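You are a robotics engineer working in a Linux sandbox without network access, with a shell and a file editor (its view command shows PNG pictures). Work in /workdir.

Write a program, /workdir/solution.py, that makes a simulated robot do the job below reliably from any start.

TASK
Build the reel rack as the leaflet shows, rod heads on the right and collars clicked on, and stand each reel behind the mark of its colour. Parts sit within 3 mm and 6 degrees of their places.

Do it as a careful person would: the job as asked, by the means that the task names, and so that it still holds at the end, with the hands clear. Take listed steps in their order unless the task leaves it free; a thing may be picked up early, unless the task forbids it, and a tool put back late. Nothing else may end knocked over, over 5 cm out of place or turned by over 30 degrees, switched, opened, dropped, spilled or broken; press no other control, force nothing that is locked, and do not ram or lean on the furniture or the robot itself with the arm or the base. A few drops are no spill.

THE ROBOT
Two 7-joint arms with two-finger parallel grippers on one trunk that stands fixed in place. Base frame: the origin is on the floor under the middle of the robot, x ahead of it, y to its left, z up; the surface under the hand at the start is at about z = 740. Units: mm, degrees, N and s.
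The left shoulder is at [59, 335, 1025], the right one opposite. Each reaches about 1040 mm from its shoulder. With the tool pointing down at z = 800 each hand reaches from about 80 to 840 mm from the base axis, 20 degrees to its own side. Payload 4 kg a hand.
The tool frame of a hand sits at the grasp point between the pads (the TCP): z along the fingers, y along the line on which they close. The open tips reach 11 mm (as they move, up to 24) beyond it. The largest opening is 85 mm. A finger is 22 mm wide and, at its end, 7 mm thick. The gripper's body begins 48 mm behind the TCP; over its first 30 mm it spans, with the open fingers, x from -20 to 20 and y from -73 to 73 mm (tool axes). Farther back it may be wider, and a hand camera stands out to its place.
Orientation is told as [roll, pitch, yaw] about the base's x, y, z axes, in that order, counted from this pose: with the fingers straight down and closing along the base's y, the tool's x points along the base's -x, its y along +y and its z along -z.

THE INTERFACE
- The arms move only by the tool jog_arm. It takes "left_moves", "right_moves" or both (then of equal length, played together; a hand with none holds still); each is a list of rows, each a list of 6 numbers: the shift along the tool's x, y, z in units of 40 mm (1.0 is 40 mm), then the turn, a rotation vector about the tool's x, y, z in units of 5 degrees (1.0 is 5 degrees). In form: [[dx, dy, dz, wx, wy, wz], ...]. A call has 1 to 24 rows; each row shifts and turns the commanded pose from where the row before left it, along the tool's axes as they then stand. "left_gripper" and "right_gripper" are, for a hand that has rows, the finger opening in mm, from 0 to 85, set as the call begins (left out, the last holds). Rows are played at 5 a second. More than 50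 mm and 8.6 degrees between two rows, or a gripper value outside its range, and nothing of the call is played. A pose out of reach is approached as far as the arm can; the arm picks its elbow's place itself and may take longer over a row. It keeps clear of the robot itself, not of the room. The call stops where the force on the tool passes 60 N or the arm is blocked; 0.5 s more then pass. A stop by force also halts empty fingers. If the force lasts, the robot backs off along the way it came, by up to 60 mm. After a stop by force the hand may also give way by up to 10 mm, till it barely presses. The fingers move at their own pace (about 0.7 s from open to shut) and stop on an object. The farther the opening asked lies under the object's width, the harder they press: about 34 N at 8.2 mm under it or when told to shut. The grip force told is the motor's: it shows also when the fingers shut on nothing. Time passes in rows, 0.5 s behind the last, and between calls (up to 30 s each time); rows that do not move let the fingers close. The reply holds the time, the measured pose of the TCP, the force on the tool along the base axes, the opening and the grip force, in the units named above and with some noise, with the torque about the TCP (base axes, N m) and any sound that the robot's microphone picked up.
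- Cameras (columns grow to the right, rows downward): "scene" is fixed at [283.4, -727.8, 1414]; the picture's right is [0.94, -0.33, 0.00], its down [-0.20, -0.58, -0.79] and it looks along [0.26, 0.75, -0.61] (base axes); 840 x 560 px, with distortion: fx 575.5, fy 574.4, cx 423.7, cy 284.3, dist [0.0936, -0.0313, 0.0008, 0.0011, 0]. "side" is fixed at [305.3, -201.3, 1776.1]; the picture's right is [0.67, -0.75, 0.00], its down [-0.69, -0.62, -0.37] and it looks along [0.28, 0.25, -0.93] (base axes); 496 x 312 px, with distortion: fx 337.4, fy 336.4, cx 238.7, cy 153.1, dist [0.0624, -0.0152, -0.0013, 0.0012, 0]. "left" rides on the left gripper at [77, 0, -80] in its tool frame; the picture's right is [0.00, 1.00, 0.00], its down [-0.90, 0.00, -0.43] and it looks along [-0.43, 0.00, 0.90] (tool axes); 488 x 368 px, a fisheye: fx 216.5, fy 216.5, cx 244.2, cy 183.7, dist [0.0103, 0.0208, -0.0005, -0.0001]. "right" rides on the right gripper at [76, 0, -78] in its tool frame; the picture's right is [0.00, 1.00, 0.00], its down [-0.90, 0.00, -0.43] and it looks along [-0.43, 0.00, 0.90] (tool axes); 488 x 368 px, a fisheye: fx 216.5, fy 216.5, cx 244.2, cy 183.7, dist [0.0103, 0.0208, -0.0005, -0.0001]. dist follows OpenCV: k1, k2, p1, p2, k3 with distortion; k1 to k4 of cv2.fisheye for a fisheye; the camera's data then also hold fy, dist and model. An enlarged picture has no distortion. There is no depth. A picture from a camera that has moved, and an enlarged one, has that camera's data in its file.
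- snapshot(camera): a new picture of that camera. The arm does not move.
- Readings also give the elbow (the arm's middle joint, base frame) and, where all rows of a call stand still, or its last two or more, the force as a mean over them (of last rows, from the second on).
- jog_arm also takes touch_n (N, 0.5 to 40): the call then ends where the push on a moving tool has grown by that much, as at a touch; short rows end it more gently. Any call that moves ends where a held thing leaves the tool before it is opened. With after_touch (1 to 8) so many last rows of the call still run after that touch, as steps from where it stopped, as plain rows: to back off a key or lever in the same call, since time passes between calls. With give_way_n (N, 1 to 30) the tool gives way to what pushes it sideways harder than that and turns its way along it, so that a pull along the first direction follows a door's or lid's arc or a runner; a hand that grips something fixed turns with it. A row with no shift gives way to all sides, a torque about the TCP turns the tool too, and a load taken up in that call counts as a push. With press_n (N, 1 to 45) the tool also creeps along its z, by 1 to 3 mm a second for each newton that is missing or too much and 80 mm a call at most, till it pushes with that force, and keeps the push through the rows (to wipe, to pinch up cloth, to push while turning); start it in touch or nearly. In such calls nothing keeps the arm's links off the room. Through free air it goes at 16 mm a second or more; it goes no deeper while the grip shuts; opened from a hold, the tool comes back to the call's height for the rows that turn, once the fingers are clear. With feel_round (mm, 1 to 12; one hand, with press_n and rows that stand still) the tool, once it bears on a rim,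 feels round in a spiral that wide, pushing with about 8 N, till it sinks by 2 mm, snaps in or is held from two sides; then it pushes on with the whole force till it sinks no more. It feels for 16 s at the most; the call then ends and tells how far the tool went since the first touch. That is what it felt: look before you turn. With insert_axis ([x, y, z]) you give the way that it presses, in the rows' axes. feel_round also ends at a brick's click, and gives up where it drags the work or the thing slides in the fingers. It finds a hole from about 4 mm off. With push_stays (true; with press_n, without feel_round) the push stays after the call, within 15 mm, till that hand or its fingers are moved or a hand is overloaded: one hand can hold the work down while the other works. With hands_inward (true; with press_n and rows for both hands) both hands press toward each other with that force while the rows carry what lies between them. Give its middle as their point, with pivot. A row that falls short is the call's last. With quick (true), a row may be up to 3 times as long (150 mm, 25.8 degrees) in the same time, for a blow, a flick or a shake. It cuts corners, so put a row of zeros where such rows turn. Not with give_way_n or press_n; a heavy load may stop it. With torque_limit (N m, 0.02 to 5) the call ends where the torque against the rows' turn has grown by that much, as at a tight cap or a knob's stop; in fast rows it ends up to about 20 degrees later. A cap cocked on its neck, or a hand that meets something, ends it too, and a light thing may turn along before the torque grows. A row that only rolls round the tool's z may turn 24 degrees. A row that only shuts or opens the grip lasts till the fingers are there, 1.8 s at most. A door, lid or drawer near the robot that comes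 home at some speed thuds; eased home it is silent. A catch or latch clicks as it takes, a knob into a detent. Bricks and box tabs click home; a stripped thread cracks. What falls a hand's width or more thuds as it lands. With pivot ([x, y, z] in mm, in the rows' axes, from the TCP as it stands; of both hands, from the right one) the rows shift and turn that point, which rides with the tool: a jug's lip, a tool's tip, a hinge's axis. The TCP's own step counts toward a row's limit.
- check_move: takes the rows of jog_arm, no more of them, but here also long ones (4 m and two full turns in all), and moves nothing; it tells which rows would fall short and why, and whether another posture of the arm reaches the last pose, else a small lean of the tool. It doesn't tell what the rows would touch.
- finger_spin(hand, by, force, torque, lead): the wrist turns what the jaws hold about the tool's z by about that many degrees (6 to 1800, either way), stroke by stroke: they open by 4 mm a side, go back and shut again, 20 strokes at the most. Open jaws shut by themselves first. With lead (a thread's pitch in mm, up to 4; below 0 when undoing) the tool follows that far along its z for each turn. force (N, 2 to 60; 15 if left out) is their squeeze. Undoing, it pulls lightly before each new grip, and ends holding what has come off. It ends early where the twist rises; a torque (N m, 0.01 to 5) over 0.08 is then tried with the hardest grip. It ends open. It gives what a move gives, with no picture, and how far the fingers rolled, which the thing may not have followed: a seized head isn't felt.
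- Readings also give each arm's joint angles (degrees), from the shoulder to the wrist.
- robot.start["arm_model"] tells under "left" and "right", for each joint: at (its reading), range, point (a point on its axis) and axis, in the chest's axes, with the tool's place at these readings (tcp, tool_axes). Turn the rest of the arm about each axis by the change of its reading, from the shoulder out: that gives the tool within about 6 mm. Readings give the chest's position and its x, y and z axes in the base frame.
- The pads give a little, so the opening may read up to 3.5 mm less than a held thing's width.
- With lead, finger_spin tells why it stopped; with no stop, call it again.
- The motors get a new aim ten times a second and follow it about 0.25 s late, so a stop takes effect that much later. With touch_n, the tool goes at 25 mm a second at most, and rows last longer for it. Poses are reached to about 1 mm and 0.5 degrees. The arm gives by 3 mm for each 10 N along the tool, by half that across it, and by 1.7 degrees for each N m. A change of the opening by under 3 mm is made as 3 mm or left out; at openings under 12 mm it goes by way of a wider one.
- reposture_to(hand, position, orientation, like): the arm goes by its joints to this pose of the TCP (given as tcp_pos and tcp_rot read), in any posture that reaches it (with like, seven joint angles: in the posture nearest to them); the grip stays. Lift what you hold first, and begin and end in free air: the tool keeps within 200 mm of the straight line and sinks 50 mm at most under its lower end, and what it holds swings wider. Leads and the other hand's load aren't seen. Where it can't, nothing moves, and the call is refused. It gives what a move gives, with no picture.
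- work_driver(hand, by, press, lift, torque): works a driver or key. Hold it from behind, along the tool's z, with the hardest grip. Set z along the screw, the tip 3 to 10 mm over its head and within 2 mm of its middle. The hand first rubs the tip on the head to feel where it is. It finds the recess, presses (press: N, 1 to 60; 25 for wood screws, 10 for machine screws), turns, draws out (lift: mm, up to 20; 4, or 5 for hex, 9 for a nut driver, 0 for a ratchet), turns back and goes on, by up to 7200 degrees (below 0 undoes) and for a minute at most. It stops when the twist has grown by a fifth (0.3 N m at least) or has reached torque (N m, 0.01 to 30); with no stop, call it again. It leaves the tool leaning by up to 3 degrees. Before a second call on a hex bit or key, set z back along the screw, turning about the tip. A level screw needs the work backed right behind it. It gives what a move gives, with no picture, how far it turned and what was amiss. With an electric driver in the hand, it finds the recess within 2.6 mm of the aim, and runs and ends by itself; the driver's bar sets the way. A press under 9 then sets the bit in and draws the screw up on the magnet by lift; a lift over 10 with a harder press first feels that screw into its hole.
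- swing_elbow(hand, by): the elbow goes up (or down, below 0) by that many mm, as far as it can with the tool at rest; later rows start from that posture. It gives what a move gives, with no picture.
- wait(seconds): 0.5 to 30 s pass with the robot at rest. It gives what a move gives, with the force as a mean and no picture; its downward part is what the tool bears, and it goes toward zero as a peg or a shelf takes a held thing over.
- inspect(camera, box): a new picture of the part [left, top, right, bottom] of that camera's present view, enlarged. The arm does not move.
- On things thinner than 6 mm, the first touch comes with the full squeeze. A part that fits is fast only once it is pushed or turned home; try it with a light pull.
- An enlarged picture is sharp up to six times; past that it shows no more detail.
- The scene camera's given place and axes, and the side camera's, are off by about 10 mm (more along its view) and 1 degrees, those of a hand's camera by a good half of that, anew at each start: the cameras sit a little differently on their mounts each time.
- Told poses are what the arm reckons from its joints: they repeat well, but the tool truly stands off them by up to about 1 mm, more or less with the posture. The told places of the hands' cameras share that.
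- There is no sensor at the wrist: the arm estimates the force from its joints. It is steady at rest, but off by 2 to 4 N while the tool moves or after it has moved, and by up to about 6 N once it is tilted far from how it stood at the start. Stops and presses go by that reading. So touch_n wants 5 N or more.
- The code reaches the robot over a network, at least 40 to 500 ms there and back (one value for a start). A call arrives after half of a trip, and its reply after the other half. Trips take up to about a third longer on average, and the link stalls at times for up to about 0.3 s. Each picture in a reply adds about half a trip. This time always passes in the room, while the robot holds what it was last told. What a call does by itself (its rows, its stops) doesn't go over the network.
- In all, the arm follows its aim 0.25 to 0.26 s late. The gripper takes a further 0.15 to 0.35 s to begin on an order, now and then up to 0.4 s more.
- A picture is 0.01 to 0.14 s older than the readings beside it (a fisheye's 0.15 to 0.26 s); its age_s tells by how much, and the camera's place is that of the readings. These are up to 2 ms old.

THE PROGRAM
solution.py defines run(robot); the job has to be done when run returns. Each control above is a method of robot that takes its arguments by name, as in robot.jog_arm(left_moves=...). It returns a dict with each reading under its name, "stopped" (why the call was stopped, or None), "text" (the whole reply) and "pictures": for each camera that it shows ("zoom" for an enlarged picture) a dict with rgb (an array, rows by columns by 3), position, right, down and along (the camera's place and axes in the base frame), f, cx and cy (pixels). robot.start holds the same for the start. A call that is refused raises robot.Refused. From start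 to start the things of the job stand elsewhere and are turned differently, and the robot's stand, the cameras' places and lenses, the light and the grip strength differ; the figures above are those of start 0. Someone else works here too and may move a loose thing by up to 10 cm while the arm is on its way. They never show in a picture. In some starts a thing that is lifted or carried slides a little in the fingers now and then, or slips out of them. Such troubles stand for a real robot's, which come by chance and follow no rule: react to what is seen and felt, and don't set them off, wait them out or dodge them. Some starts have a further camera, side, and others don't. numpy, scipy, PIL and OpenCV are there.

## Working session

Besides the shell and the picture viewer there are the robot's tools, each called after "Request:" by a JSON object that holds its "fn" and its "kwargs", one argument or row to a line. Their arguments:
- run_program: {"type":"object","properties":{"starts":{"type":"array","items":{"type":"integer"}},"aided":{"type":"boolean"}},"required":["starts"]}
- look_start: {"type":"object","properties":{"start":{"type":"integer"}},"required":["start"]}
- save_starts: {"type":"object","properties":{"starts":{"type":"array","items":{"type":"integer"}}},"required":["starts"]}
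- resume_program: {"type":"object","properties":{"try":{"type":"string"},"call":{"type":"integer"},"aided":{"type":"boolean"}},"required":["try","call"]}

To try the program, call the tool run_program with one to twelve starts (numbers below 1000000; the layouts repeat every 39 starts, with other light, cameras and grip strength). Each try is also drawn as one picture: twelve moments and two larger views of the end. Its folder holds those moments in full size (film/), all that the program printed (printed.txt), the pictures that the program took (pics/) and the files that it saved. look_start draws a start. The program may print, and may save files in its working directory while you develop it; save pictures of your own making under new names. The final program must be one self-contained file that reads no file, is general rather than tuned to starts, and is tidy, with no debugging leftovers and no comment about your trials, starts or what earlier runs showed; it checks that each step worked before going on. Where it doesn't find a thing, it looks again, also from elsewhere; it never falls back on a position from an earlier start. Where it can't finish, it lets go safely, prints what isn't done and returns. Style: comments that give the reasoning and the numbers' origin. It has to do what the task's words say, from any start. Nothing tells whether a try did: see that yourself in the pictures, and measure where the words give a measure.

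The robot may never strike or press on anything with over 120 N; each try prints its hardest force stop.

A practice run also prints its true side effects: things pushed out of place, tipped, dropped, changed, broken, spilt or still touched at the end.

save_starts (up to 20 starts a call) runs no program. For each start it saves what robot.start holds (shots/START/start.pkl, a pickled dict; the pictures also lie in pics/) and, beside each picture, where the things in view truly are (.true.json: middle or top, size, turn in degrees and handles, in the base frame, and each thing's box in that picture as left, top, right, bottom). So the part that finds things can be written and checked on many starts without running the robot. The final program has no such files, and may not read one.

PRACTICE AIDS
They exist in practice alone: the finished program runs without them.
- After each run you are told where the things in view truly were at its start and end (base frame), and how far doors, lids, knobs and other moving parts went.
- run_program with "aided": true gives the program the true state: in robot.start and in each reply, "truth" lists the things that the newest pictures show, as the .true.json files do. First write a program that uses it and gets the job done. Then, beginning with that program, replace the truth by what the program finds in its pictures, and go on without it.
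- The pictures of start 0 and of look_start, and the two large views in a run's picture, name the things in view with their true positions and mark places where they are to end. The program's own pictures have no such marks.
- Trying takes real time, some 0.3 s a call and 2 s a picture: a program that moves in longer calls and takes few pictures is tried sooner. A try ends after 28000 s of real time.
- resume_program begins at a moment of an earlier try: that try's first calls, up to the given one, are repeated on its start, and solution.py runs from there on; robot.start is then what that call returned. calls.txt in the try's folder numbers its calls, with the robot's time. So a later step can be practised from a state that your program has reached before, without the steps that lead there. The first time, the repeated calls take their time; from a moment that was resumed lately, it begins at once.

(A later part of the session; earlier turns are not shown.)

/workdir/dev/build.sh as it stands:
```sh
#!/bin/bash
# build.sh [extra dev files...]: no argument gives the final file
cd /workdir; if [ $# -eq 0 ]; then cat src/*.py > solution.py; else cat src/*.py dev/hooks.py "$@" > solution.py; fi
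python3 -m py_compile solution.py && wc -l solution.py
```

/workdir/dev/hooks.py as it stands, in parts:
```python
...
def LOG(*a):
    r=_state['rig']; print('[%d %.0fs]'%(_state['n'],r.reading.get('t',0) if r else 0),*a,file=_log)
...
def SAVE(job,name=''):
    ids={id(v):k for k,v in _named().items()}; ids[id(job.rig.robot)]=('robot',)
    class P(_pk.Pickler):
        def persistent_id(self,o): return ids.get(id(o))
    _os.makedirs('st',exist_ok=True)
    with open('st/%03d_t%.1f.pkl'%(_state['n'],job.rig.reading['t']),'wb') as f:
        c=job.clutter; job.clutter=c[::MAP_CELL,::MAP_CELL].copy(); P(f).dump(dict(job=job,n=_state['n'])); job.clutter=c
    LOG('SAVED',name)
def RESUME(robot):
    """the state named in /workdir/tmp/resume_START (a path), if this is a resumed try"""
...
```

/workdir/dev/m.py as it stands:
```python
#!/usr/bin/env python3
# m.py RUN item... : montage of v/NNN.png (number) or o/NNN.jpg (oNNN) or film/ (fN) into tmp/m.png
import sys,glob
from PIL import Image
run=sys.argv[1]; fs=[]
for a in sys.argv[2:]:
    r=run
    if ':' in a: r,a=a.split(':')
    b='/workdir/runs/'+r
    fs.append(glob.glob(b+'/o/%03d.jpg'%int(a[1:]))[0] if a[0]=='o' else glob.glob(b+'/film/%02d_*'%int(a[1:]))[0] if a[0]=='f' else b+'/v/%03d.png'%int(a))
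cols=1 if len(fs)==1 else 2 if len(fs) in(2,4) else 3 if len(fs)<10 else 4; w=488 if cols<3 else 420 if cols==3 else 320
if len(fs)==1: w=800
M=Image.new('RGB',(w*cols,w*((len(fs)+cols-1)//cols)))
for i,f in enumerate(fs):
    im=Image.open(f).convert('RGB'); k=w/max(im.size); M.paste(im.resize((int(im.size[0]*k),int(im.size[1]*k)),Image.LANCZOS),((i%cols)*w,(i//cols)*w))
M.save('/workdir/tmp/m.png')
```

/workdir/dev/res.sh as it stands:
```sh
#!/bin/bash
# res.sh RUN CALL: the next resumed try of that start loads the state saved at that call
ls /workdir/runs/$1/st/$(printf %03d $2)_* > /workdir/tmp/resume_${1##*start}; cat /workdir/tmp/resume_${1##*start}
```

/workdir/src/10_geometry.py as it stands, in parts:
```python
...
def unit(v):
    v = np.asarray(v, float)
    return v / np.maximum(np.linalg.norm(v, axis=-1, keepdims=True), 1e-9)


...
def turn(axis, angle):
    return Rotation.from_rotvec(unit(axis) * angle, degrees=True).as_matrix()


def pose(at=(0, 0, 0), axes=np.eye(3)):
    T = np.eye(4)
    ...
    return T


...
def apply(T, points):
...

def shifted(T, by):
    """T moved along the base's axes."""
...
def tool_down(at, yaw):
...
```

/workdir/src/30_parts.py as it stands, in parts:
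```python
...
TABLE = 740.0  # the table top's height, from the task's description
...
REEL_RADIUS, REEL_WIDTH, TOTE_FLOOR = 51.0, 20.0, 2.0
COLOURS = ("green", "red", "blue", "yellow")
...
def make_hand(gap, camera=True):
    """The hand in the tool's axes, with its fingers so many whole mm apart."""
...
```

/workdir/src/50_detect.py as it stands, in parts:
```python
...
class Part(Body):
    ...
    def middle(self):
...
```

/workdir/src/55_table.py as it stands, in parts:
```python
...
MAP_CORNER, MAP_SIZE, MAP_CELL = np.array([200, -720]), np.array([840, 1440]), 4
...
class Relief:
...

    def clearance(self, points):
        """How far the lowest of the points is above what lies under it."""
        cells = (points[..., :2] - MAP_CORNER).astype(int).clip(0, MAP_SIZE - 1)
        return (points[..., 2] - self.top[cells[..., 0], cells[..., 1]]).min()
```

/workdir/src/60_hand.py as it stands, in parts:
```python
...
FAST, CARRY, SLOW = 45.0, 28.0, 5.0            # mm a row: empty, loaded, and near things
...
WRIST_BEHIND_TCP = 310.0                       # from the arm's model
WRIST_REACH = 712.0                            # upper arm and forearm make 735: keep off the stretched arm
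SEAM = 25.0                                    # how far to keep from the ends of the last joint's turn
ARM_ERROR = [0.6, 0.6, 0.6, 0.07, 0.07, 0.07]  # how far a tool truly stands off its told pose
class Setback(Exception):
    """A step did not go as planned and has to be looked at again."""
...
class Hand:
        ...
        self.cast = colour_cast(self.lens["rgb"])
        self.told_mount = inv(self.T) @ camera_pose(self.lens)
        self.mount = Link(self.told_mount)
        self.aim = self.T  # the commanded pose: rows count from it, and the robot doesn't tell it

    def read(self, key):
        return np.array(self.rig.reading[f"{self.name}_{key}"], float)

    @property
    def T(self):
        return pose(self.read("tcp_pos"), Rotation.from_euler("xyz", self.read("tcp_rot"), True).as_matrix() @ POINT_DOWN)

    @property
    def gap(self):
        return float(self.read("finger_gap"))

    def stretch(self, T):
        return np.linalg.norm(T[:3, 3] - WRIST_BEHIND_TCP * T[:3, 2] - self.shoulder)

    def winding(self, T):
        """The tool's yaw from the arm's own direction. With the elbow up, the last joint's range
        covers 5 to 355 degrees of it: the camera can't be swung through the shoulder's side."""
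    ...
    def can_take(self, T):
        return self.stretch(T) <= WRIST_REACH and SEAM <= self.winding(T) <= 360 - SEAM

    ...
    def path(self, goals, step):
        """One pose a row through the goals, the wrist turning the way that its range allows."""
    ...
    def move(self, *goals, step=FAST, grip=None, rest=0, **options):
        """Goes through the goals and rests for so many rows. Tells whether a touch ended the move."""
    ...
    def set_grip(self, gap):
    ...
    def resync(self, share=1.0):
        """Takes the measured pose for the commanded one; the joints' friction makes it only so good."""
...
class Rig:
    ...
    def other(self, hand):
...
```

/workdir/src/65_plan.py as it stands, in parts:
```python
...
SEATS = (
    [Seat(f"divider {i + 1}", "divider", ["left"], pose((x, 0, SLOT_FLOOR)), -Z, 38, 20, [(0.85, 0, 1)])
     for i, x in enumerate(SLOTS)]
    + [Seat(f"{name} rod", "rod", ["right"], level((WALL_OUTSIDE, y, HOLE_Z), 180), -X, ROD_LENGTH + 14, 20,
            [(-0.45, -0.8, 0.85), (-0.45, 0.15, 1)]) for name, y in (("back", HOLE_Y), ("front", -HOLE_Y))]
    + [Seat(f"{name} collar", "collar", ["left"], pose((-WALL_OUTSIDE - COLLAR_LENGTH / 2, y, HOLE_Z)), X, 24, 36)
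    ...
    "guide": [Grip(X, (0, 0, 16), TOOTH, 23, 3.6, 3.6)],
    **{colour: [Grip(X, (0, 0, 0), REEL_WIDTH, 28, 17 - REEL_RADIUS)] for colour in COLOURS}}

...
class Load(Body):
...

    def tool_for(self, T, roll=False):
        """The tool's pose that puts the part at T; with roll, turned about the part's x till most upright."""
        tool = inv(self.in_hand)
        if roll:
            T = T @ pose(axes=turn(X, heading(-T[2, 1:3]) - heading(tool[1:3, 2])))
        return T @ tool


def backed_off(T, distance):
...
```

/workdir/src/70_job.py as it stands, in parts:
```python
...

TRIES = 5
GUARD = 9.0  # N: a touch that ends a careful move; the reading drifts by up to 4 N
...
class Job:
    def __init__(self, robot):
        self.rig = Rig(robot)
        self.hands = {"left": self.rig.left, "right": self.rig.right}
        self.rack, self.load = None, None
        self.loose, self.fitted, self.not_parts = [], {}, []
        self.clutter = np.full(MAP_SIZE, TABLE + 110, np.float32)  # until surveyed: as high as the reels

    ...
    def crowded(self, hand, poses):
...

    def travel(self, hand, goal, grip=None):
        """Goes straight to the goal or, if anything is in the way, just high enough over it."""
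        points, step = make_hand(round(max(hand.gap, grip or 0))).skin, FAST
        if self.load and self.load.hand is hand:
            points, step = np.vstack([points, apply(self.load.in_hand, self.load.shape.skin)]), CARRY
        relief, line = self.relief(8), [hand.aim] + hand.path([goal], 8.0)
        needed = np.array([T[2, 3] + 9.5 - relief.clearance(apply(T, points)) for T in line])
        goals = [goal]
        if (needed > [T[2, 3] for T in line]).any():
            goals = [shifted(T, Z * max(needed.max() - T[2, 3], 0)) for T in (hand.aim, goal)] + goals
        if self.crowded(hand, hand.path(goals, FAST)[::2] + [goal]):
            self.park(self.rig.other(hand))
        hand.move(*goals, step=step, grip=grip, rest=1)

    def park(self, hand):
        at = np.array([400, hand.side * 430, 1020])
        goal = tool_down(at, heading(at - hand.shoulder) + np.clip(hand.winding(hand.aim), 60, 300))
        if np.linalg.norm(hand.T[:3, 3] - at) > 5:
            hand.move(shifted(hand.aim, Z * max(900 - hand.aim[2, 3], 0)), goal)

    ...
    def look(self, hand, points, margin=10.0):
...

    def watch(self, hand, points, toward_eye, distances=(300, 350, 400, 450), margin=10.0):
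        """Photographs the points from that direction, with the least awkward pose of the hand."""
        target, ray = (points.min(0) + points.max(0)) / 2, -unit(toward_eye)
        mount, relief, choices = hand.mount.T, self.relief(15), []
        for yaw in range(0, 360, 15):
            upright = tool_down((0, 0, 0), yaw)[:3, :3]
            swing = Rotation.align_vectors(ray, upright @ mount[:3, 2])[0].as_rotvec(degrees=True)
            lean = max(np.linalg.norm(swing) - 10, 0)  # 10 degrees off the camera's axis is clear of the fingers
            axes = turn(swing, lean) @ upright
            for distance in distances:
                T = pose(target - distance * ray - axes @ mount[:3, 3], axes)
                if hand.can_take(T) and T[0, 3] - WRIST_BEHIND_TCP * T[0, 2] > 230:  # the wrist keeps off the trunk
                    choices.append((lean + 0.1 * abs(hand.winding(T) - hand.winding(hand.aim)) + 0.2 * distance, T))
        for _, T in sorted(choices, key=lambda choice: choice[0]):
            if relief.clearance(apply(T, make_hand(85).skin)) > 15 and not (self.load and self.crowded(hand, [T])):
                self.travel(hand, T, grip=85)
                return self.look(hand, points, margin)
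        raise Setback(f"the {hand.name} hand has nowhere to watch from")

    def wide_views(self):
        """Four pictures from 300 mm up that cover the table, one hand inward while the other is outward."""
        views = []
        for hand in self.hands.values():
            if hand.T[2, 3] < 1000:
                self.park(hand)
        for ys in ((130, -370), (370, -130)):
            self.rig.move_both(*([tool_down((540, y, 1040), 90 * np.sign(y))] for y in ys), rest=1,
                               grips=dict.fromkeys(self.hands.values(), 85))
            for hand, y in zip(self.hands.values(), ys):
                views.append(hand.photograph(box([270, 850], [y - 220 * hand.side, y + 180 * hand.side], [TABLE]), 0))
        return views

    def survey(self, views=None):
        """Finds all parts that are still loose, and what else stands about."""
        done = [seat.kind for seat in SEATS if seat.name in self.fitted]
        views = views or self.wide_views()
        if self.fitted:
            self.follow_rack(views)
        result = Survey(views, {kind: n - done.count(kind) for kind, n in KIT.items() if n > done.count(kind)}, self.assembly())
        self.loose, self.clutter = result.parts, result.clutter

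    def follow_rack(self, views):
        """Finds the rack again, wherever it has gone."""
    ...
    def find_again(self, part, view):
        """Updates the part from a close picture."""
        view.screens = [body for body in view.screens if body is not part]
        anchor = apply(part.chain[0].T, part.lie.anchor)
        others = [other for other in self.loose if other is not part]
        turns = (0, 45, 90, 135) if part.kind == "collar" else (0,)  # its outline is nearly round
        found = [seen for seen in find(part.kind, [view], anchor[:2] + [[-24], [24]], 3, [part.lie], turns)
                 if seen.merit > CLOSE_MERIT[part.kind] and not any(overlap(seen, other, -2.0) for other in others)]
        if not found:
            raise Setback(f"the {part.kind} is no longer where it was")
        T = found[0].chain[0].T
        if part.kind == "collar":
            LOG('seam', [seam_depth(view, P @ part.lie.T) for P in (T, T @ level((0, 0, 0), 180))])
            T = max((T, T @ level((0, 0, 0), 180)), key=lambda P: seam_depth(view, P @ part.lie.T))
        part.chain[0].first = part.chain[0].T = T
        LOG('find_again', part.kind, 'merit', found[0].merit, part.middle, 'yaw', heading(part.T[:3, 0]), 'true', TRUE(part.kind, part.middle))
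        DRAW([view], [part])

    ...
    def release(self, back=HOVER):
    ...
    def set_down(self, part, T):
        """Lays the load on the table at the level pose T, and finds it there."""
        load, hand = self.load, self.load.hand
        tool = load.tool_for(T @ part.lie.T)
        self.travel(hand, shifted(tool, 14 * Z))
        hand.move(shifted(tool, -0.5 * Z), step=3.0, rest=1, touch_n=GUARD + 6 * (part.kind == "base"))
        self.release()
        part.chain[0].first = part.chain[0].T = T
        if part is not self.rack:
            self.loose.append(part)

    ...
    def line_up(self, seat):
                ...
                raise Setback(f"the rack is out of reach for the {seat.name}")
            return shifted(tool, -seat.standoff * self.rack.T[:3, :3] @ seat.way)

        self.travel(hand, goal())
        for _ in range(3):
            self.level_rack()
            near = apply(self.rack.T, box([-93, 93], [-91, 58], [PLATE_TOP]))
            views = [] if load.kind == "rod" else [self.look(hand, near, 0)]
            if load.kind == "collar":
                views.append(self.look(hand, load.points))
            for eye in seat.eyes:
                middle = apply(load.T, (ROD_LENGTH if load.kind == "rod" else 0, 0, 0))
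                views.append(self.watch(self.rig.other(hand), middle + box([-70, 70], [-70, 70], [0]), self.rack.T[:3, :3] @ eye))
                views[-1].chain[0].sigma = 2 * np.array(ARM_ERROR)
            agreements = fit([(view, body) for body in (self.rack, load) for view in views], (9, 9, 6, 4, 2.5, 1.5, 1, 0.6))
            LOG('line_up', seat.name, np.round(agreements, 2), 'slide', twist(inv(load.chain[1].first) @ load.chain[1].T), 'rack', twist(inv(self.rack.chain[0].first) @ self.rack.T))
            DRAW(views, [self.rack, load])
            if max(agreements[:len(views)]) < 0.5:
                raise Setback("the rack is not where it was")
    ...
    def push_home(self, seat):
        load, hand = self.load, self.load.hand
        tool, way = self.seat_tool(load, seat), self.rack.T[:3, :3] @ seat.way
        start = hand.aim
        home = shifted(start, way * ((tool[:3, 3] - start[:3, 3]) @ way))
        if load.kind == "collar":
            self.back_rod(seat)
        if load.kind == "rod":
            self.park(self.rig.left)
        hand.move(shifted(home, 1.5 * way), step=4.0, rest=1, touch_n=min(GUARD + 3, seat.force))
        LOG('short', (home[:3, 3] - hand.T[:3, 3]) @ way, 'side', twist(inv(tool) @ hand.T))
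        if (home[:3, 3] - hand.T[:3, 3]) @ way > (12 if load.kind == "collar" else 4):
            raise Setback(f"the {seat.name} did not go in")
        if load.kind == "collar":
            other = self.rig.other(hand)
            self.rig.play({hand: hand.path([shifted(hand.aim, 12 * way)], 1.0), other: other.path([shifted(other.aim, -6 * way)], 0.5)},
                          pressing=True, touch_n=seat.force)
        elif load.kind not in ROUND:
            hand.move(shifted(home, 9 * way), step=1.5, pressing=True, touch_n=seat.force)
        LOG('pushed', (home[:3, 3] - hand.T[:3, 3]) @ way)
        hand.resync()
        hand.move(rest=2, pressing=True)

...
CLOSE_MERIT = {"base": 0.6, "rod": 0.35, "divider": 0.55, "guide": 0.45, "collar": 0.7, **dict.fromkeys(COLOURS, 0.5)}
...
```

View /workdir/tmp/m.png

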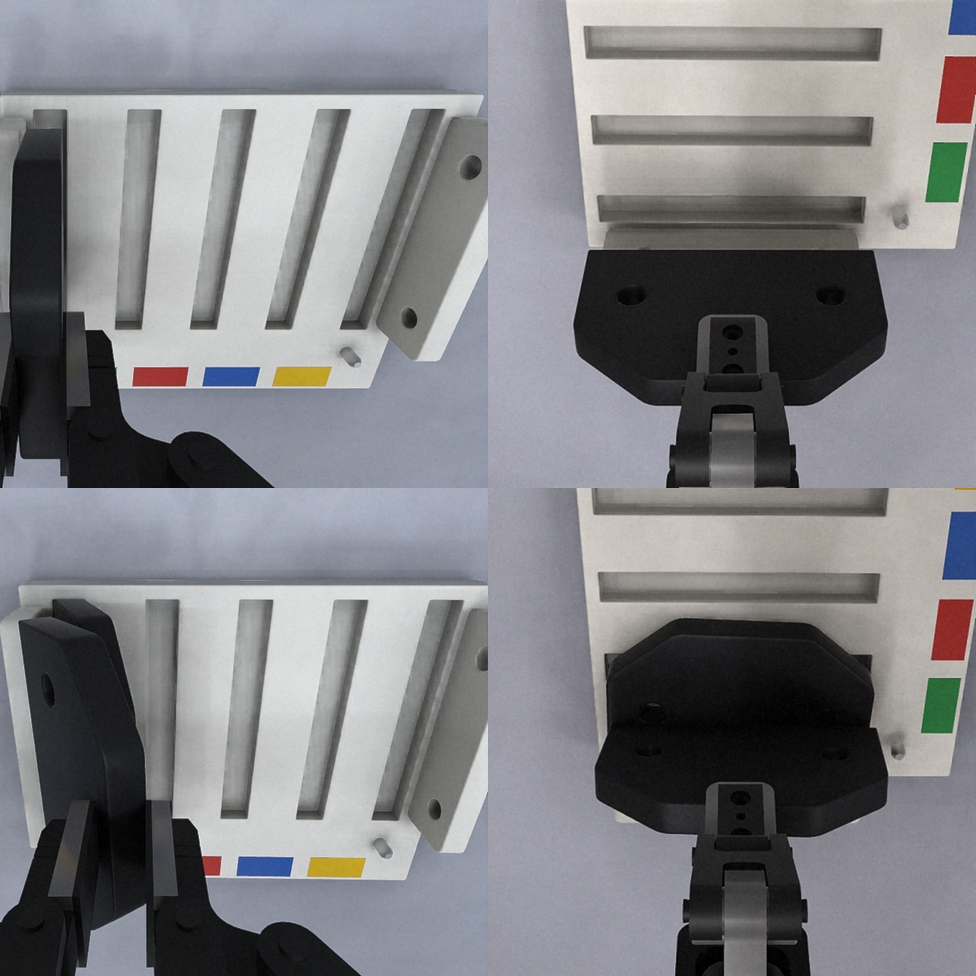

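```bash
cd /workdir && python3 - <<'E'
import pickle,numpy as np
st=pickle.load(open('shots/0/start.pkl','rb'))
m=st['arm_model']['left']
for k,v in m.items(): print(k,np.round(v,2).tolist())
E
grep -a "=====\|line_up\|short\|confirm\|pushed" runs/010_start5/log.txt | grep -av "MOVE\|photo\|^  " | tail -12 | cut -c1-200; dev/m.py 010_start5 3 4 6 7
```

```text
at [-7.48, 18.9, -24.45, 86.47, 7.9, 76.38, 162.19]
range [[-175.0, 175.0], [-126.0, 126.0], [-175.0, 175.0], [2.0, 145.0], [-175.0, 175.0], [-117.0, 117.0], [-175.0, 175.0]]
point [[60.0, 330.0, -128.4], [59.3, 335.3, 0.0], [126.0, 350.5, 199.0], [191.9, 353.3, 398.9], [383.1, 285.7, 350.6], [481.1, 254.3, 325.6], [481.0, 254.1, 158.1]]
axis [[0.0, 0.0, -1.0], [-0.13, 0.99, 0.0], [0.32, 0.04, 0.95], [0.27, 0.95, -0.13], [0.93, -0.3, -0.24], [0.3, 0.95, -0.0], [-0.0, -0.0, -1.0]]
[129 245s] confirm divider 4 [1.   0.89 0.71 0.84] [-0.12  0.23 -0.6   0.08  0.33  0.64] rack [0.18 0.16 0.23 0.01 0.02 0.03]
[129 245s] ===== divider 5
[141 267s] line_up divider 5 [1.   0.88 0.83 0.9 ] slide [ 0.49  0.92 -0.77  0.29  0.28  0.33] rack [ 0.19 -0.16  0.19 -0.04  0.07 -0.05]
[146 275s] short 0.5662694735467807 side [-0.06  0.33 -0.56  0.02  0.23 -0.08]
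[147 277s] pushed 0.5666899793336334
[154 285s] confirm divider 5 [1.   0.89 0.7  0.89] [-0.23  0.26 -0.43  0.08  0.28  0.38] rack [-0.32 -0.02  0.15 -0.01  0.06  0.04]
[154 285s] ===== back rod
[166 316s] line_up back rod [1.   0.99 0.55 0.89] slide [ 3.92  0.34 -0.39 -0.    0.14 -0.18] rack [ 1.13  1.08 -0.05  0.01  0.01 -0.1 ]
[174 338s] short 0.44566659195763264 side [ 0.45  0.42 -0.25  0.3  -0.16 -0.35]
[174 338s] pushed 0.44566659195763264
[180 345s] confirm back rod [0.9  0.97] [ 0.19 -0.05 -0.84  0.06  0.24 -0.44] rack [-3.02 -0.92 -0.01 -0.01  0.03  0.03]
[180 345s] ===== front rodTraceback (most recent call last):
  File "<stdin>", line 4, in <module>
    return _wrapfunc(a, 'round', decimals=decimals, out=out)
    return _wrapit(obj, method, *args, **kwds)
    result = getattr(arr, method)(*args, **kwds)
numpy._core._exceptions._UFuncOutputCastingError: Cannot cast ufunc 'multiply' output from dtype('float64') to dtype('bool') with casting rule 'same_kind'
Traceback (most recent call last):
  File "/workdir/dev/m.py", line 15, in <module>
    im=Image.open(f).convert('RGB'); k=w/max(im.size); M.paste(im.resize((int(im.size[0]*k),int(im.size[1]*k)),Image.LANCZOS),((i%cols)*w,(i//cols)*w))
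       ~~~~~~~~~~^^^
FileNotFoundError: [Errno 2] No such file or directory: '/workdir/runs/010_start5/v/003.png'
```

```bash
cd /workdir && python3 - <<'E'
p='src/70_job.py'; s=open(p).read()
a=s.index("    def travel"); b=s.index("    def park")
s=s[:a]+'''    def travel(self, hand, goal, grip=None):
        """Goes straight to the goal or, if anything is in the way, just high enough over it."""
        relief, line = self.relief(8), [hand.aim] + hand.path([goal], 8.0)
        fingers, step = make_hand(round(max(hand.gap, grip or 0))).skin, FAST
        lack = np.array([HEADROOM - relief.clearance(apply(T, fingers)) for T in line])
        if self.load and self.load.hand is hand:
            points, step = apply(self.load.in_hand, self.load.shape.skin), CARRY
            lack = np.maximum(lack, [HEADROOM - relief.clearance(apply(T, points), self.load.sag) for T in line])
        goals = [goal]
        if (lack > 0).any():
            height = max(T[2, 3] + rise for T, rise in zip(line, lack))
            goals = [shifted(T, Z * max(height - T[2, 3], 0)) for T in (hand.aim, goal)] + goals
        if self.crowded(hand, hand.path(goals, FAST)[::2] + [goal]):
            self.park(self.rig.other(hand))
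        hand.move(*goals, step=step, grip=grip, rest=1)

'''+s[b:]
a=s.index("    def watch"); b=s.index("    def wide_views")
s=s[:a]+'''    def watch(self, hand, points, toward_eye, distances=(300, 350, 400, 450), margin=10.0):
        """Photographs the points from about that direction, with the least awkward pose of the hand."""
        target, mount, relief, choices = (points.min(0) + points.max(0)) / 2, hand.mount.T, self.relief(15), []
        for detour in (np.zeros(3), *(angle * way for angle in (12, 24) for way in (X, -X, Y, -Y))):
            ray = -Rotation.from_rotvec(detour, degrees=True).apply(unit(toward_eye))
            for yaw in range(0, 360, 15):
                upright = tool_down((0, 0, 0), yaw)[:3, :3]
                swing = Rotation.align_vectors(ray, upright @ mount[:3, 2])[0].as_rotvec(degrees=True)
                lean = max(np.linalg.norm(swing) - 10, 0)  # 10 degrees off the camera's axis is clear of the fingers
                axes = turn(swing, lean) @ upright
                for distance in distances:
                    T = pose(target - distance * ray - axes @ mount[:3, 3], axes)
                    if lean < 35 and hand.can_take(T):
                        swivel = abs(hand.winding(T) - hand.winding(hand.aim))
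                        choices.append((lean + 3 * np.linalg.norm(detour) + 0.1 * swivel + 0.2 * distance, T))
        for _, T in sorted(choices, key=lambda choice: choice[0]):
            if relief.clearance(apply(T, make_hand(85).skin)) > 15 and not (self.load and self.crowded(hand, [T])):
                self.travel(hand, T, grip=85)
                return self.look(hand, points, margin)
        raise Setback(f"the {hand.name} hand has nowhere to watch from")

'''+s[b:]
s=s.replace("KIT = {","HEADROOM = 9.5  # mm over whatever a hand or its load passes\nKIT = {")
s=s.replace('''            if load.kind == "collar":
                views.append(self.look(hand, load.points))
''','''            if load.kind in ("rod", "collar"):
                views.append(self.look(hand, apply(load.T, load.shape.solids[0][1])))
''')
s=s.replace('''        hand.move(shifted(home, 1.5 * way), step=4.0''','''        self.retreat = start
        hand.move(shifted(home, 1.5 * way), step=4.0''')
s=s.replace("        self.rack, self.load = None, None\n","        self.rack, self.load, self.retreat = None, None, None\n")
s=s.replace("        self.release()\n        if seat.kind","        self.retreat = None\n        self.release()\n        if seat.kind")
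s=s.replace('''

CLOSE_MERIT''','''
    # ---- getting over setbacks

    def recover(self):
        """Gets the hands clear and, unless a part is still held, looks at the whole table afresh."""
        for hand in self.hands.values():
            hand.resync()
        load, retreat, self.retreat = self.load, self.retreat, None
        if load and abs(load.hand.gap - load.grip.width + 1) < 3:
            if retreat is not None:
                load.hand.move(retreat, step=SLOW, rest=1)
            return
        self.load = None
        for hand in self.hands.values():
            if hand.T[2, 3] < TABLE + 160:
                hand.set_grip(min(hand.gap + 8, 85))
                hand.move(backed_off(hand.aim, 40), step=2 * SLOW)
        if self.rack:
            self.survey()

    def attempt(self, step, *arguments):
        for count in range(TRIES):
            try:
                if count:
                    self.recover()
                return step(*arguments)
            except Setback as setback:
                LOG('SETBACK', setback)
                print(f"setback: {setback}")
        raise Setback("too many setbacks")


CLOSE_MERIT''',1)
s=s.replace("        if self.fitted:\n            self.follow_rack(views)\n","        self.follow_rack(views)\n")
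s=s.replace("        self.loose, self.clutter = result.parts, result.clutter\n","        self.loose, self.clutter = result.parts, result.clutter\n        LOG('survey', [(p.kind, *p.middle[:2].round().tolist(), round(float(p.merit), 2)) for p in self.loose], 'rack', self.rack.middle)\n")
open(p,'w').write(s)
p='src/55_table.py'; s=open(p).read()
s=s.replace('''    def clearance(self, points):
        """How far the lowest of the points is above what lies under it."""
        cells = (points[..., :2] - MAP_CORNER).astype(int).clip(0, MAP_SIZE - 1)
        return (points[..., 2] - self.top[cells[..., 0], cells[..., 1]]).min()''','''    def clearance(self, points, sag=0.0):
        """How far the lowest of the points is above what lies under it, if it sags where that isn't the table."""
        cells = (points[..., :2] - MAP_CORNER).astype(int).clip(0, MAP_SIZE - 1)
        top = self.top[cells[..., 0], cells[..., 1]]
        return (points[..., 2] - top - sag * (top > TABLE + 1)).min()''')
open(p,'w').write(s)
p='src/65_plan.py'; s=open(p).read()
s=s.replace("17 - REEL_RADIUS","28 - REEL_RADIUS")
s=s.replace('''    def tool_for(''','''    @property
    def sag(self):
        """How far the part can slide and swing down before it leaves the fingers."""
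        return 22.0 if self.kind in COLOURS + ("divider", "guide", "rod") else 8.0

    def tool_for(''')
open(p,'w').write(s)
p='src/60_hand.py'; s=open(p).read()
s=s.replace('''        return self.stretch(T) <= WRIST_REACH and SEAM <= self.winding(T) <= 360 - SEAM''','''        return (self.stretch(T) <= WRIST_REACH and SEAM <= self.winding(T) <= 360 - SEAM
                and T[0, 3] - WRIST_BEHIND_TCP * T[0, 2] > WRIST_LEAST_X)''')
s=s.replace("SEAM = 25.0 ","WRIST_LEAST_X = 230.0                          # keeps the wrist off the trunk\nSEAM = 25.0 ")
open(p,'w').write(s)
E
cat > dev/exp_job.py <<'E'
def run(robot):
    job=RESUME(robot)
    try:
        if job is None:
            job=_state['job']=Job(robot)
            job.attempt(job.calibrate)
            job.attempt(job.bring_base)
        _state['job']=job
        for seat in SEATS:
            if seat.name not in job.fitted:
                SAVE(job); LOG('=====',seat.name); job.attempt(job.fill,seat)
        for h in job.hands.values(): job.park(h)
        print('done')
    except Exception as e:
        LOG(_tb.format_exc()); print('FAIL',_state['n'],repr(e)[:200])
    print('cpu %.0f'%_tm.process_time())
E
sed -i 's/^TRIES = 5/TRIES = 3/' src/70_job.py; dev/build.sh dev/exp_job.py; dev/res.sh 010_start5 180; dev/res.sh 010_start0 180
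```

```text
1528 solution.py
/workdir/runs/010_start5/st/180_t345.4.pkl
/workdir/runs/010_start0/st/180_t338.7.pkl
```

Request:
{"fn": "resume_program", "kwargs": {
  "try": "010_start5",
  "call": 180,
  "aided": true
}}

```text
start 5: the program ran to its end; ended at 632 s after 151 calls; force stops 0; side effects: rack guide is still touched; picture: runs/011_start5/film.png
truly, at the start (base frame, mm): reel rack base middle [475.0, -104.0, 763.0], turned -108.0 degrees; black divider middle [517.0, 282.0, 771.0], turned -80.0 degrees; black divider middle [576.0, 237.0, 771.0], turned -86.0 degrees; black divider middle [453.0, 64.0, 771.0], turned -62.0 degrees; black divider middle [476.0, 163.0, 771.0], turned -115.0 degrees; black divider middle [594.0, 41.0, 771.0], turned -80.0 degrees; steel rod middle [697.0, -305.0, 758.0], turned -4.0 degrees; steel rod middle [747.0, -307.0, 758.0], turned -4.0 degrees; grey tape guide middle [626.0, -127.0, 750.0], turned 85.0 degrees; blue reel middle [744.0, 287.0, 793.0], turned 25.0 degrees; yellow reel middle [734.0, 237.0, 793.0], turned 25.0 degrees; red reel middle [724.0, 187.0, 793.0], turned 25.0 degrees; green reel middle [715.0, 137.0, 793.0], turned 25.0 degrees; orange collar middle [781.0, 18.0, 749.0], turned 79.0 degrees; orange collar middle [728.0, 50.0, 749.0], turned 41.0 degrees; blue servo middle [561.0, 555.0, 757.0], turned -86.0 degrees
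truly, at the end (base frame, mm): reel rack base middle [399.0, -84.0, 771.0], turned -89.0 degrees; black divider middle [414.0, -158.0, 789.0], turned -89.0 degrees; black divider middle [414.0, -121.0, 790.0], turned -89.0 degrees; black divider middle [414.0, -48.0, 792.0], turned -89.0 degrees; black divider middle [413.0, -85.0, 791.0], turned -89.0 degrees; black divider middle [414.0, -12.0, 793.0], turned -89.0 degrees; steel rod middle [448.0, -94.0, 786.0], turned -173.0 degrees; steel rod middle [381.0, -91.0, 780.0], turned -17.0 degrees; grey tape guide middle [354.0, -84.0, 783.0], turned 89.0 degrees; blue reel middle [744.0, 287.0, 793.0], turned 25.0 degrees; yellow reel middle [734.0, 237.0, 793.0], turned 25.0 degrees; red reel middle [724.0, 187.0, 793.0], turned 25.0 degrees; green reel middle [715.0, 137.0, 793.0], turned 25.0 degrees; orange collar middle [448.0, 13.0, 749.0], turned -4.0 degrees; orange collar middle [366.0, 64.0, 749.0], turned 58.0 degrees; blue servo middle [560.0, 443.0, 757.0], turned -81.0 degrees
setback: the rack is not where it was
setback: the rack is not where it was
setback: the tape guide did not go in
setback: the tape guide did not go in
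FAIL 331 Setback('too many setbacks')
cpu 7
```

```bash
cd /workdir; cat runs/011_start5/log.txt | grep -av "^  \|SAVED\|photo" | sed -E 's/ q\[[^]]*\]//g; s/([0-9]\.[0-9]{2})[0-9]+/\1/g; s/  +/ /g; s/MOVE //' | sed -n '/back collar/,/tape guide/p' | cut -c1-220 | head -70
```

```text
[218 433s] ===== back collar
[219 438s] watch/travel moves=15 gripper=85.0 l [735.7, 1.1, 831.6] [-0.2, 15.4, -164.6] F[-0.1, -0.5, -0.5] g85.2/0 
[220 438s] seam [np.float32(0.00), np.float32(0.10)]
[220 438s] find_again collar merit 1.0 [779.75 16.8 748.84] yaw -83.91 true ([781.0, 18.0, 749.0], 79.0, 90)
[221 444s] travel/park moves=16 l [400.3, 431.3, 1020.2] [0.1, 0.2, -123.1] F[0.6, 0.2, -0.2] g85.2/0 
[222 447s] pick/travel moves=14 gripper=85.0 r [741.7, 12.9, 868.0] [-0.1, 17.7, -173.9] F[0.2, -1.0, 1.2] g85.2/0 
[223 447s] seam [np.float32(0.00), np.float32(0.09)]
[223 447s] find_again collar merit 1.0 [779.98 18.83 748.87] yaw -83.98 true ([781.0, 18.0, 749.0], 79.0, 90)
[224 450s] bring_nearer/pick moves=6 gripper=25.0 r [764.8, 17.1, 794.0] [-0.1, 18.3, -174.0] F[-0.7, -0.6, 0.2] g24.4/0 
[225 450s] second look collar 1.00
[226 452s] bring_nearer/pick touch_n=9.0 moves=7 r [773.7, 18.4, 768.2] [-0.1, 18.3, -174.0] F[0.0, -0.2, 1.8] g24.4/0 
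[227 454s] pick/set_grip moves=1 gripper=0.0 r [774.0, 18.2, 768.3] [-0.1, 18.0, -174.0] F[-0.3, 0.0, 1.6] g16.8/30 
[228 458s] set_down/travel moves=17 r [483.6, 99.9, 782.4] [0.2, 17.9, 179.8] F[0.3, -0.6, 0.7] g16.8/30 
[229 460s] bring_nearer/set_down touch_n=9.0 moves=6 r [483.8, 100.0, 766.9] [0.2, 17.8, 179.8] F[0.2, -0.2, 1.4] g16.8/30 
[230 462s] release/set_grip moves=1 gripper=24.8 r [483.9, 100.0, 767.1] [0.2, 17.9, 179.8] F[0.1, -0.2, 1.4] g25.2/0 
[231 463s] set_down/release moves=3 r [475.8, 99.5, 791.2] [0.0, 18.0, 179.8] F[-0.2, -0.1, 0.3] g25.2/0 
[232 464s] set_down/release moves=3 r [451.1, 100.2, 867.1] [0.0, 18.0, 179.8] F[0.8, -1.4, 1.5] g25.2/0 
[233 468s] travel/park moves=14 r [399.8, -431.4, 1018.9] [-0.3, 0.0, 116.6] F[0.1, 0.6, 0.0] g25.2/0 
[234 472s] pick/travel moves=10 gripper=85.0 l [490.2, 105.5, 871.1] [-0.1, 0.0, -90.2] F[1.4, 0.4, -0.3] g85.2/0 
[235 472s] seam [np.float32(0.00), np.float32(0.10)]
[235 472s] find_again collar merit 1.0 [490.39 98.11 748.39] yaw -90.44 true ([491.0, 100.0, 749.0], 73.0, 90)
[236 474s] fetch/pick moves=6 gripper=28.0 l [490.2, 104.1, 795.5] [-0.2, 0.1, -90.2] F[0.0, 0.6, 0.4] g27.6/0 
[237 474s] second look collar 1.00
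[238 477s] fetch/pick touch_n=9.0 moves=7 l [489.7, 103.2, 765.3] [-0.2, 0.1, -90.2] F[1.1, 1.1, -0.1] g27.6/0 
[239 478s] pick/set_grip moves=1 gripper=0.0 l [489.9, 103.1, 765.8] [-0.1, 0.1, -90.7] F[1.0, 0.2, 0.6] g20.0/30 
[240 480s] line_up/travel moves=7 l [456.2, 32.1, 792.6] [-0.1, -0.1, -90.1] F[0.9, 0.7, -0.6] g20.0/30 
[242 480s] line_up back collar [0.76 0.33 0.59 0.76] slide [-0.36 -0.68 -0. 1.01 0.69 -0.47] rack [ 2.67 -0.93 0.23 -0.01 0.03 -0.14]
[243 483s] line_up/settle moves=2 l [455.5, 30.1, 792.6] [0.1, -0.6, -90.6] F[1.6, 0.7, 0.2] g20.0/29 
[244 484s] line_up/settle moves=2 l [455.6, 30.0, 792.6] [0.1, -0.6, -90.6] F[1.8, 0.6, 0.1] g20.0/29 
[245 485s] line_up/settle moves=2 l [456.3, 30.4, 791.6] [0.2, -1.0, -91.1] F[0.8, 0.8, 0.0] g20.0/30 
[246 486s] line_up/settle moves=2 l [456.8, 29.5, 791.6] [-0.4, -0.7, -91.1] F[0.6, 0.2, -0.7] g20.0/30 
[247 489s] back_rod/travel moves=8 gripper=0.0 r [453.9, -246.4, 791.6] [0.0, 0.0, 89.9] F[-1.0, -1.0, 0.7] g0.0/23 
[248 491s] push_home/back_rod touch_n=9.0 moves=9 r [455.1, -223.5, 792.0] [-0.1, 0.0, 90.0] F[0.1, -1.9, 0.7] g0.0/22 
[249 494s] fill/push_home touch_n=12.0 moves=8 l [456.4, 6.1, 791.9] [-0.4, -0.4, -91.0] F[0.7, 4.4, -1.3] g20.0/30 
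[249 494s] short 0.09 side [0.11 0.52 0.21 0.41 0.29 0.22]
[250 497s] fill/push_home touch_n=36 moves=12 moves=12 l [456.8, 5.3, 791.0] [-0.6, 0.5, -90.2] F[-1.1, 18.7, 3.1] g20.0/30 r [454.7, -222.3, 792.1] [0.1, 0.2, 89.6] F[0.0, -9.7, 1.1] g0.0/20 
[250 497s] pushed -0.69
[251 498s] fill/push_home moves=2 l [456.8, 5.3, 791.0] [-0.6, 0.5, -90.2] F[-0.8, 18.6, 2.9] g20.0/30 
[252 500s] release/set_grip moves=1 gripper=28.0 l [457.6, 2.4, 791.3] [-0.4, 0.2, -90.3] F[0.7, 15.3, 1.4] g27.2/0 
[253 501s] fill/release moves=3 l [455.3, 0.0, 812.9] [-0.6, 0.3, -90.3] F[0.4, 10.8, -4.6] g27.6/0 
[254 503s] fill/release moves=3 l [455.8, -6.2, 897.5] [-0.1, -0.8, -90.8] F[0.9, 0.6, -0.7] g28.0/0 
[255 504s] fill moves=3 r [454.6, -232.8, 791.5] [0.0, -0.3, 89.8] F[0.3, -0.6, -0.2] g0.0/23 
[256 506s] confirm/set_grip moves=1 gripper=85.0 l [455.7, -6.0, 897.5] [-0.1, -0.7, -90.8] F[0.8, 0.5, -0.9] g85.2/0 
[257 506s] confirm back collar [0.91 0.38] [ 0. 12.86 0.38 0.11 -0.05 0.99] rack [-6.53 -3.59 0.25 -0.02 0.01 3.24]
[257 506s] ===== front collar
[258 509s] watch/travel moves=8 gripper=85.0 l [696.7, 14.2, 830.6] [-0.6, 15.2, -134.8] F[-0.7, 0.0, -0.1] g85.2/0 
[259 509s] seam [np.float32(0.00), np.float32(0.09)]
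[259 509s] find_again collar merit 1.0 [726.79 48.82 748.82] yaw -122.71 true ([728.0, 50.0, 749.0], 41.0, 90)
[260 515s] travel/park moves=15 l [401.1, 429.2, 1020.3] [0.1, 0.3, -92.6] F[1.1, 0.3, -0.9] g85.2/0 
[261 520s] pick/travel moves=24 gripper=85.0 r [708.8, 19.6, 867.7] [0.1, 18.0, -123.0] F[0.0, -1.5, 1.3] g85.2/0 
[262 520s] seam [np.float32(0.00), np.float32(0.09)]
[262 520s] find_again collar merit 1.0 [727.16 51.28 748.81] yaw -122.81 true ([728.0, 50.0, 749.0], 41.0, 90)
[263 523s] bring_nearer/pick moves=6 gripper=28.0 r [722.1, 42.0, 796.7] [-0.2, 18.1, -122.9] F[-0.5, -0.4, 1.8] g28.4/0 
[264 523s] second look collar 0.91
[265 526s] bring_nearer/pick touch_n=9.0 moves=8 r [727.2, 50.6, 767.3] [-0.2, 18.1, -122.9] F[0.0, -0.7, 2.0] g28.4/0 
[266 527s] pick/set_grip moves=1 gripper=0.0 r [727.3, 50.5, 767.5] [-0.2, 18.1, -122.9] F[-0.1, -0.7, 1.9] g20.0/30 
[267 530s] set_down/travel moves=13 r [490.0, 98.5, 781.6] [0.1, 17.7, -87.3] F[-0.1, -0.3, 0.4] g20.0/30 
[268 532s] bring_nearer/set_down touch_n=9.0 moves=6 r [490.6, 98.3, 767.3] [0.1, 17.7, -87.3] F[-0.8, -0.2, 2.1] g20.0/30 
[269 534s] release/set_grip moves=1 gripper=28.0 r [490.5, 98.0, 766.9] [0.1, 17.7, -86.8] F[-0.8, -0.3, 0.8] g28.0/0 
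[270 535s] set_down/release moves=3 r [490.3, 90.6, 790.6] [0.1, 17.7, -86.8] F[-1.2, -1.5, 0.2] g28.0/0 
[271 537s] set_down/release moves=3 r [492.4, 65.4, 866.9] [-0.1, 17.8, -87.0] F[-0.2, -0.8, 1.2] g28.0/0 
[272 540s] travel/park moves=13 r [398.5, -431.6, 1018.6] [-0.4, 0.3, -145.2] F[-0.7, -1.0, -0.7] g28.0/0 
[273 544s] pick/travel moves=10 gripper=85.0 l [489.1, 104.7, 870.9] [0.0, 0.1, -87.3] F[1.4, 0.1, -0.3] g85.2/0 
[274 544s] seam [np.float32(0.00), np.float32(0.11)]
[274 544s] find_again collar merit 1.0 [490.56 96. 748.31] yaw -86.85 true ([491.0, 98.0, 749.0], 77.0, 90)
[275 546s] fetch/pick moves=6 gripper=28.0 l [490.3, 100.7, 795.2] [0.2, 0.2, -87.0] F[-0.1, 0.2, 0.3] g27.6/0 
[276 546s] second look collar 1.00
[277 549s] fetch/pick touch_n=9.0 moves=7 l [490.4, 100.8, 764.7] [0.2, 0.2, -87.0] F[0.4, 1.1, 0.1] g27.6/0 
[278 550s] pick/set_grip moves=1 gripper=0.0 l [490.4, 100.7, 764.7] [-0.3, 0.1, -87.0] F[0.3, 0.1, -0.2] g19.6/30 
[279 553s] line_up/travel moves=9 l [376.7, 33.9, 792.3] [-0.2, -0.1, -87.0] F[0.2, 0.6, -0.4] g19.6/29 
```

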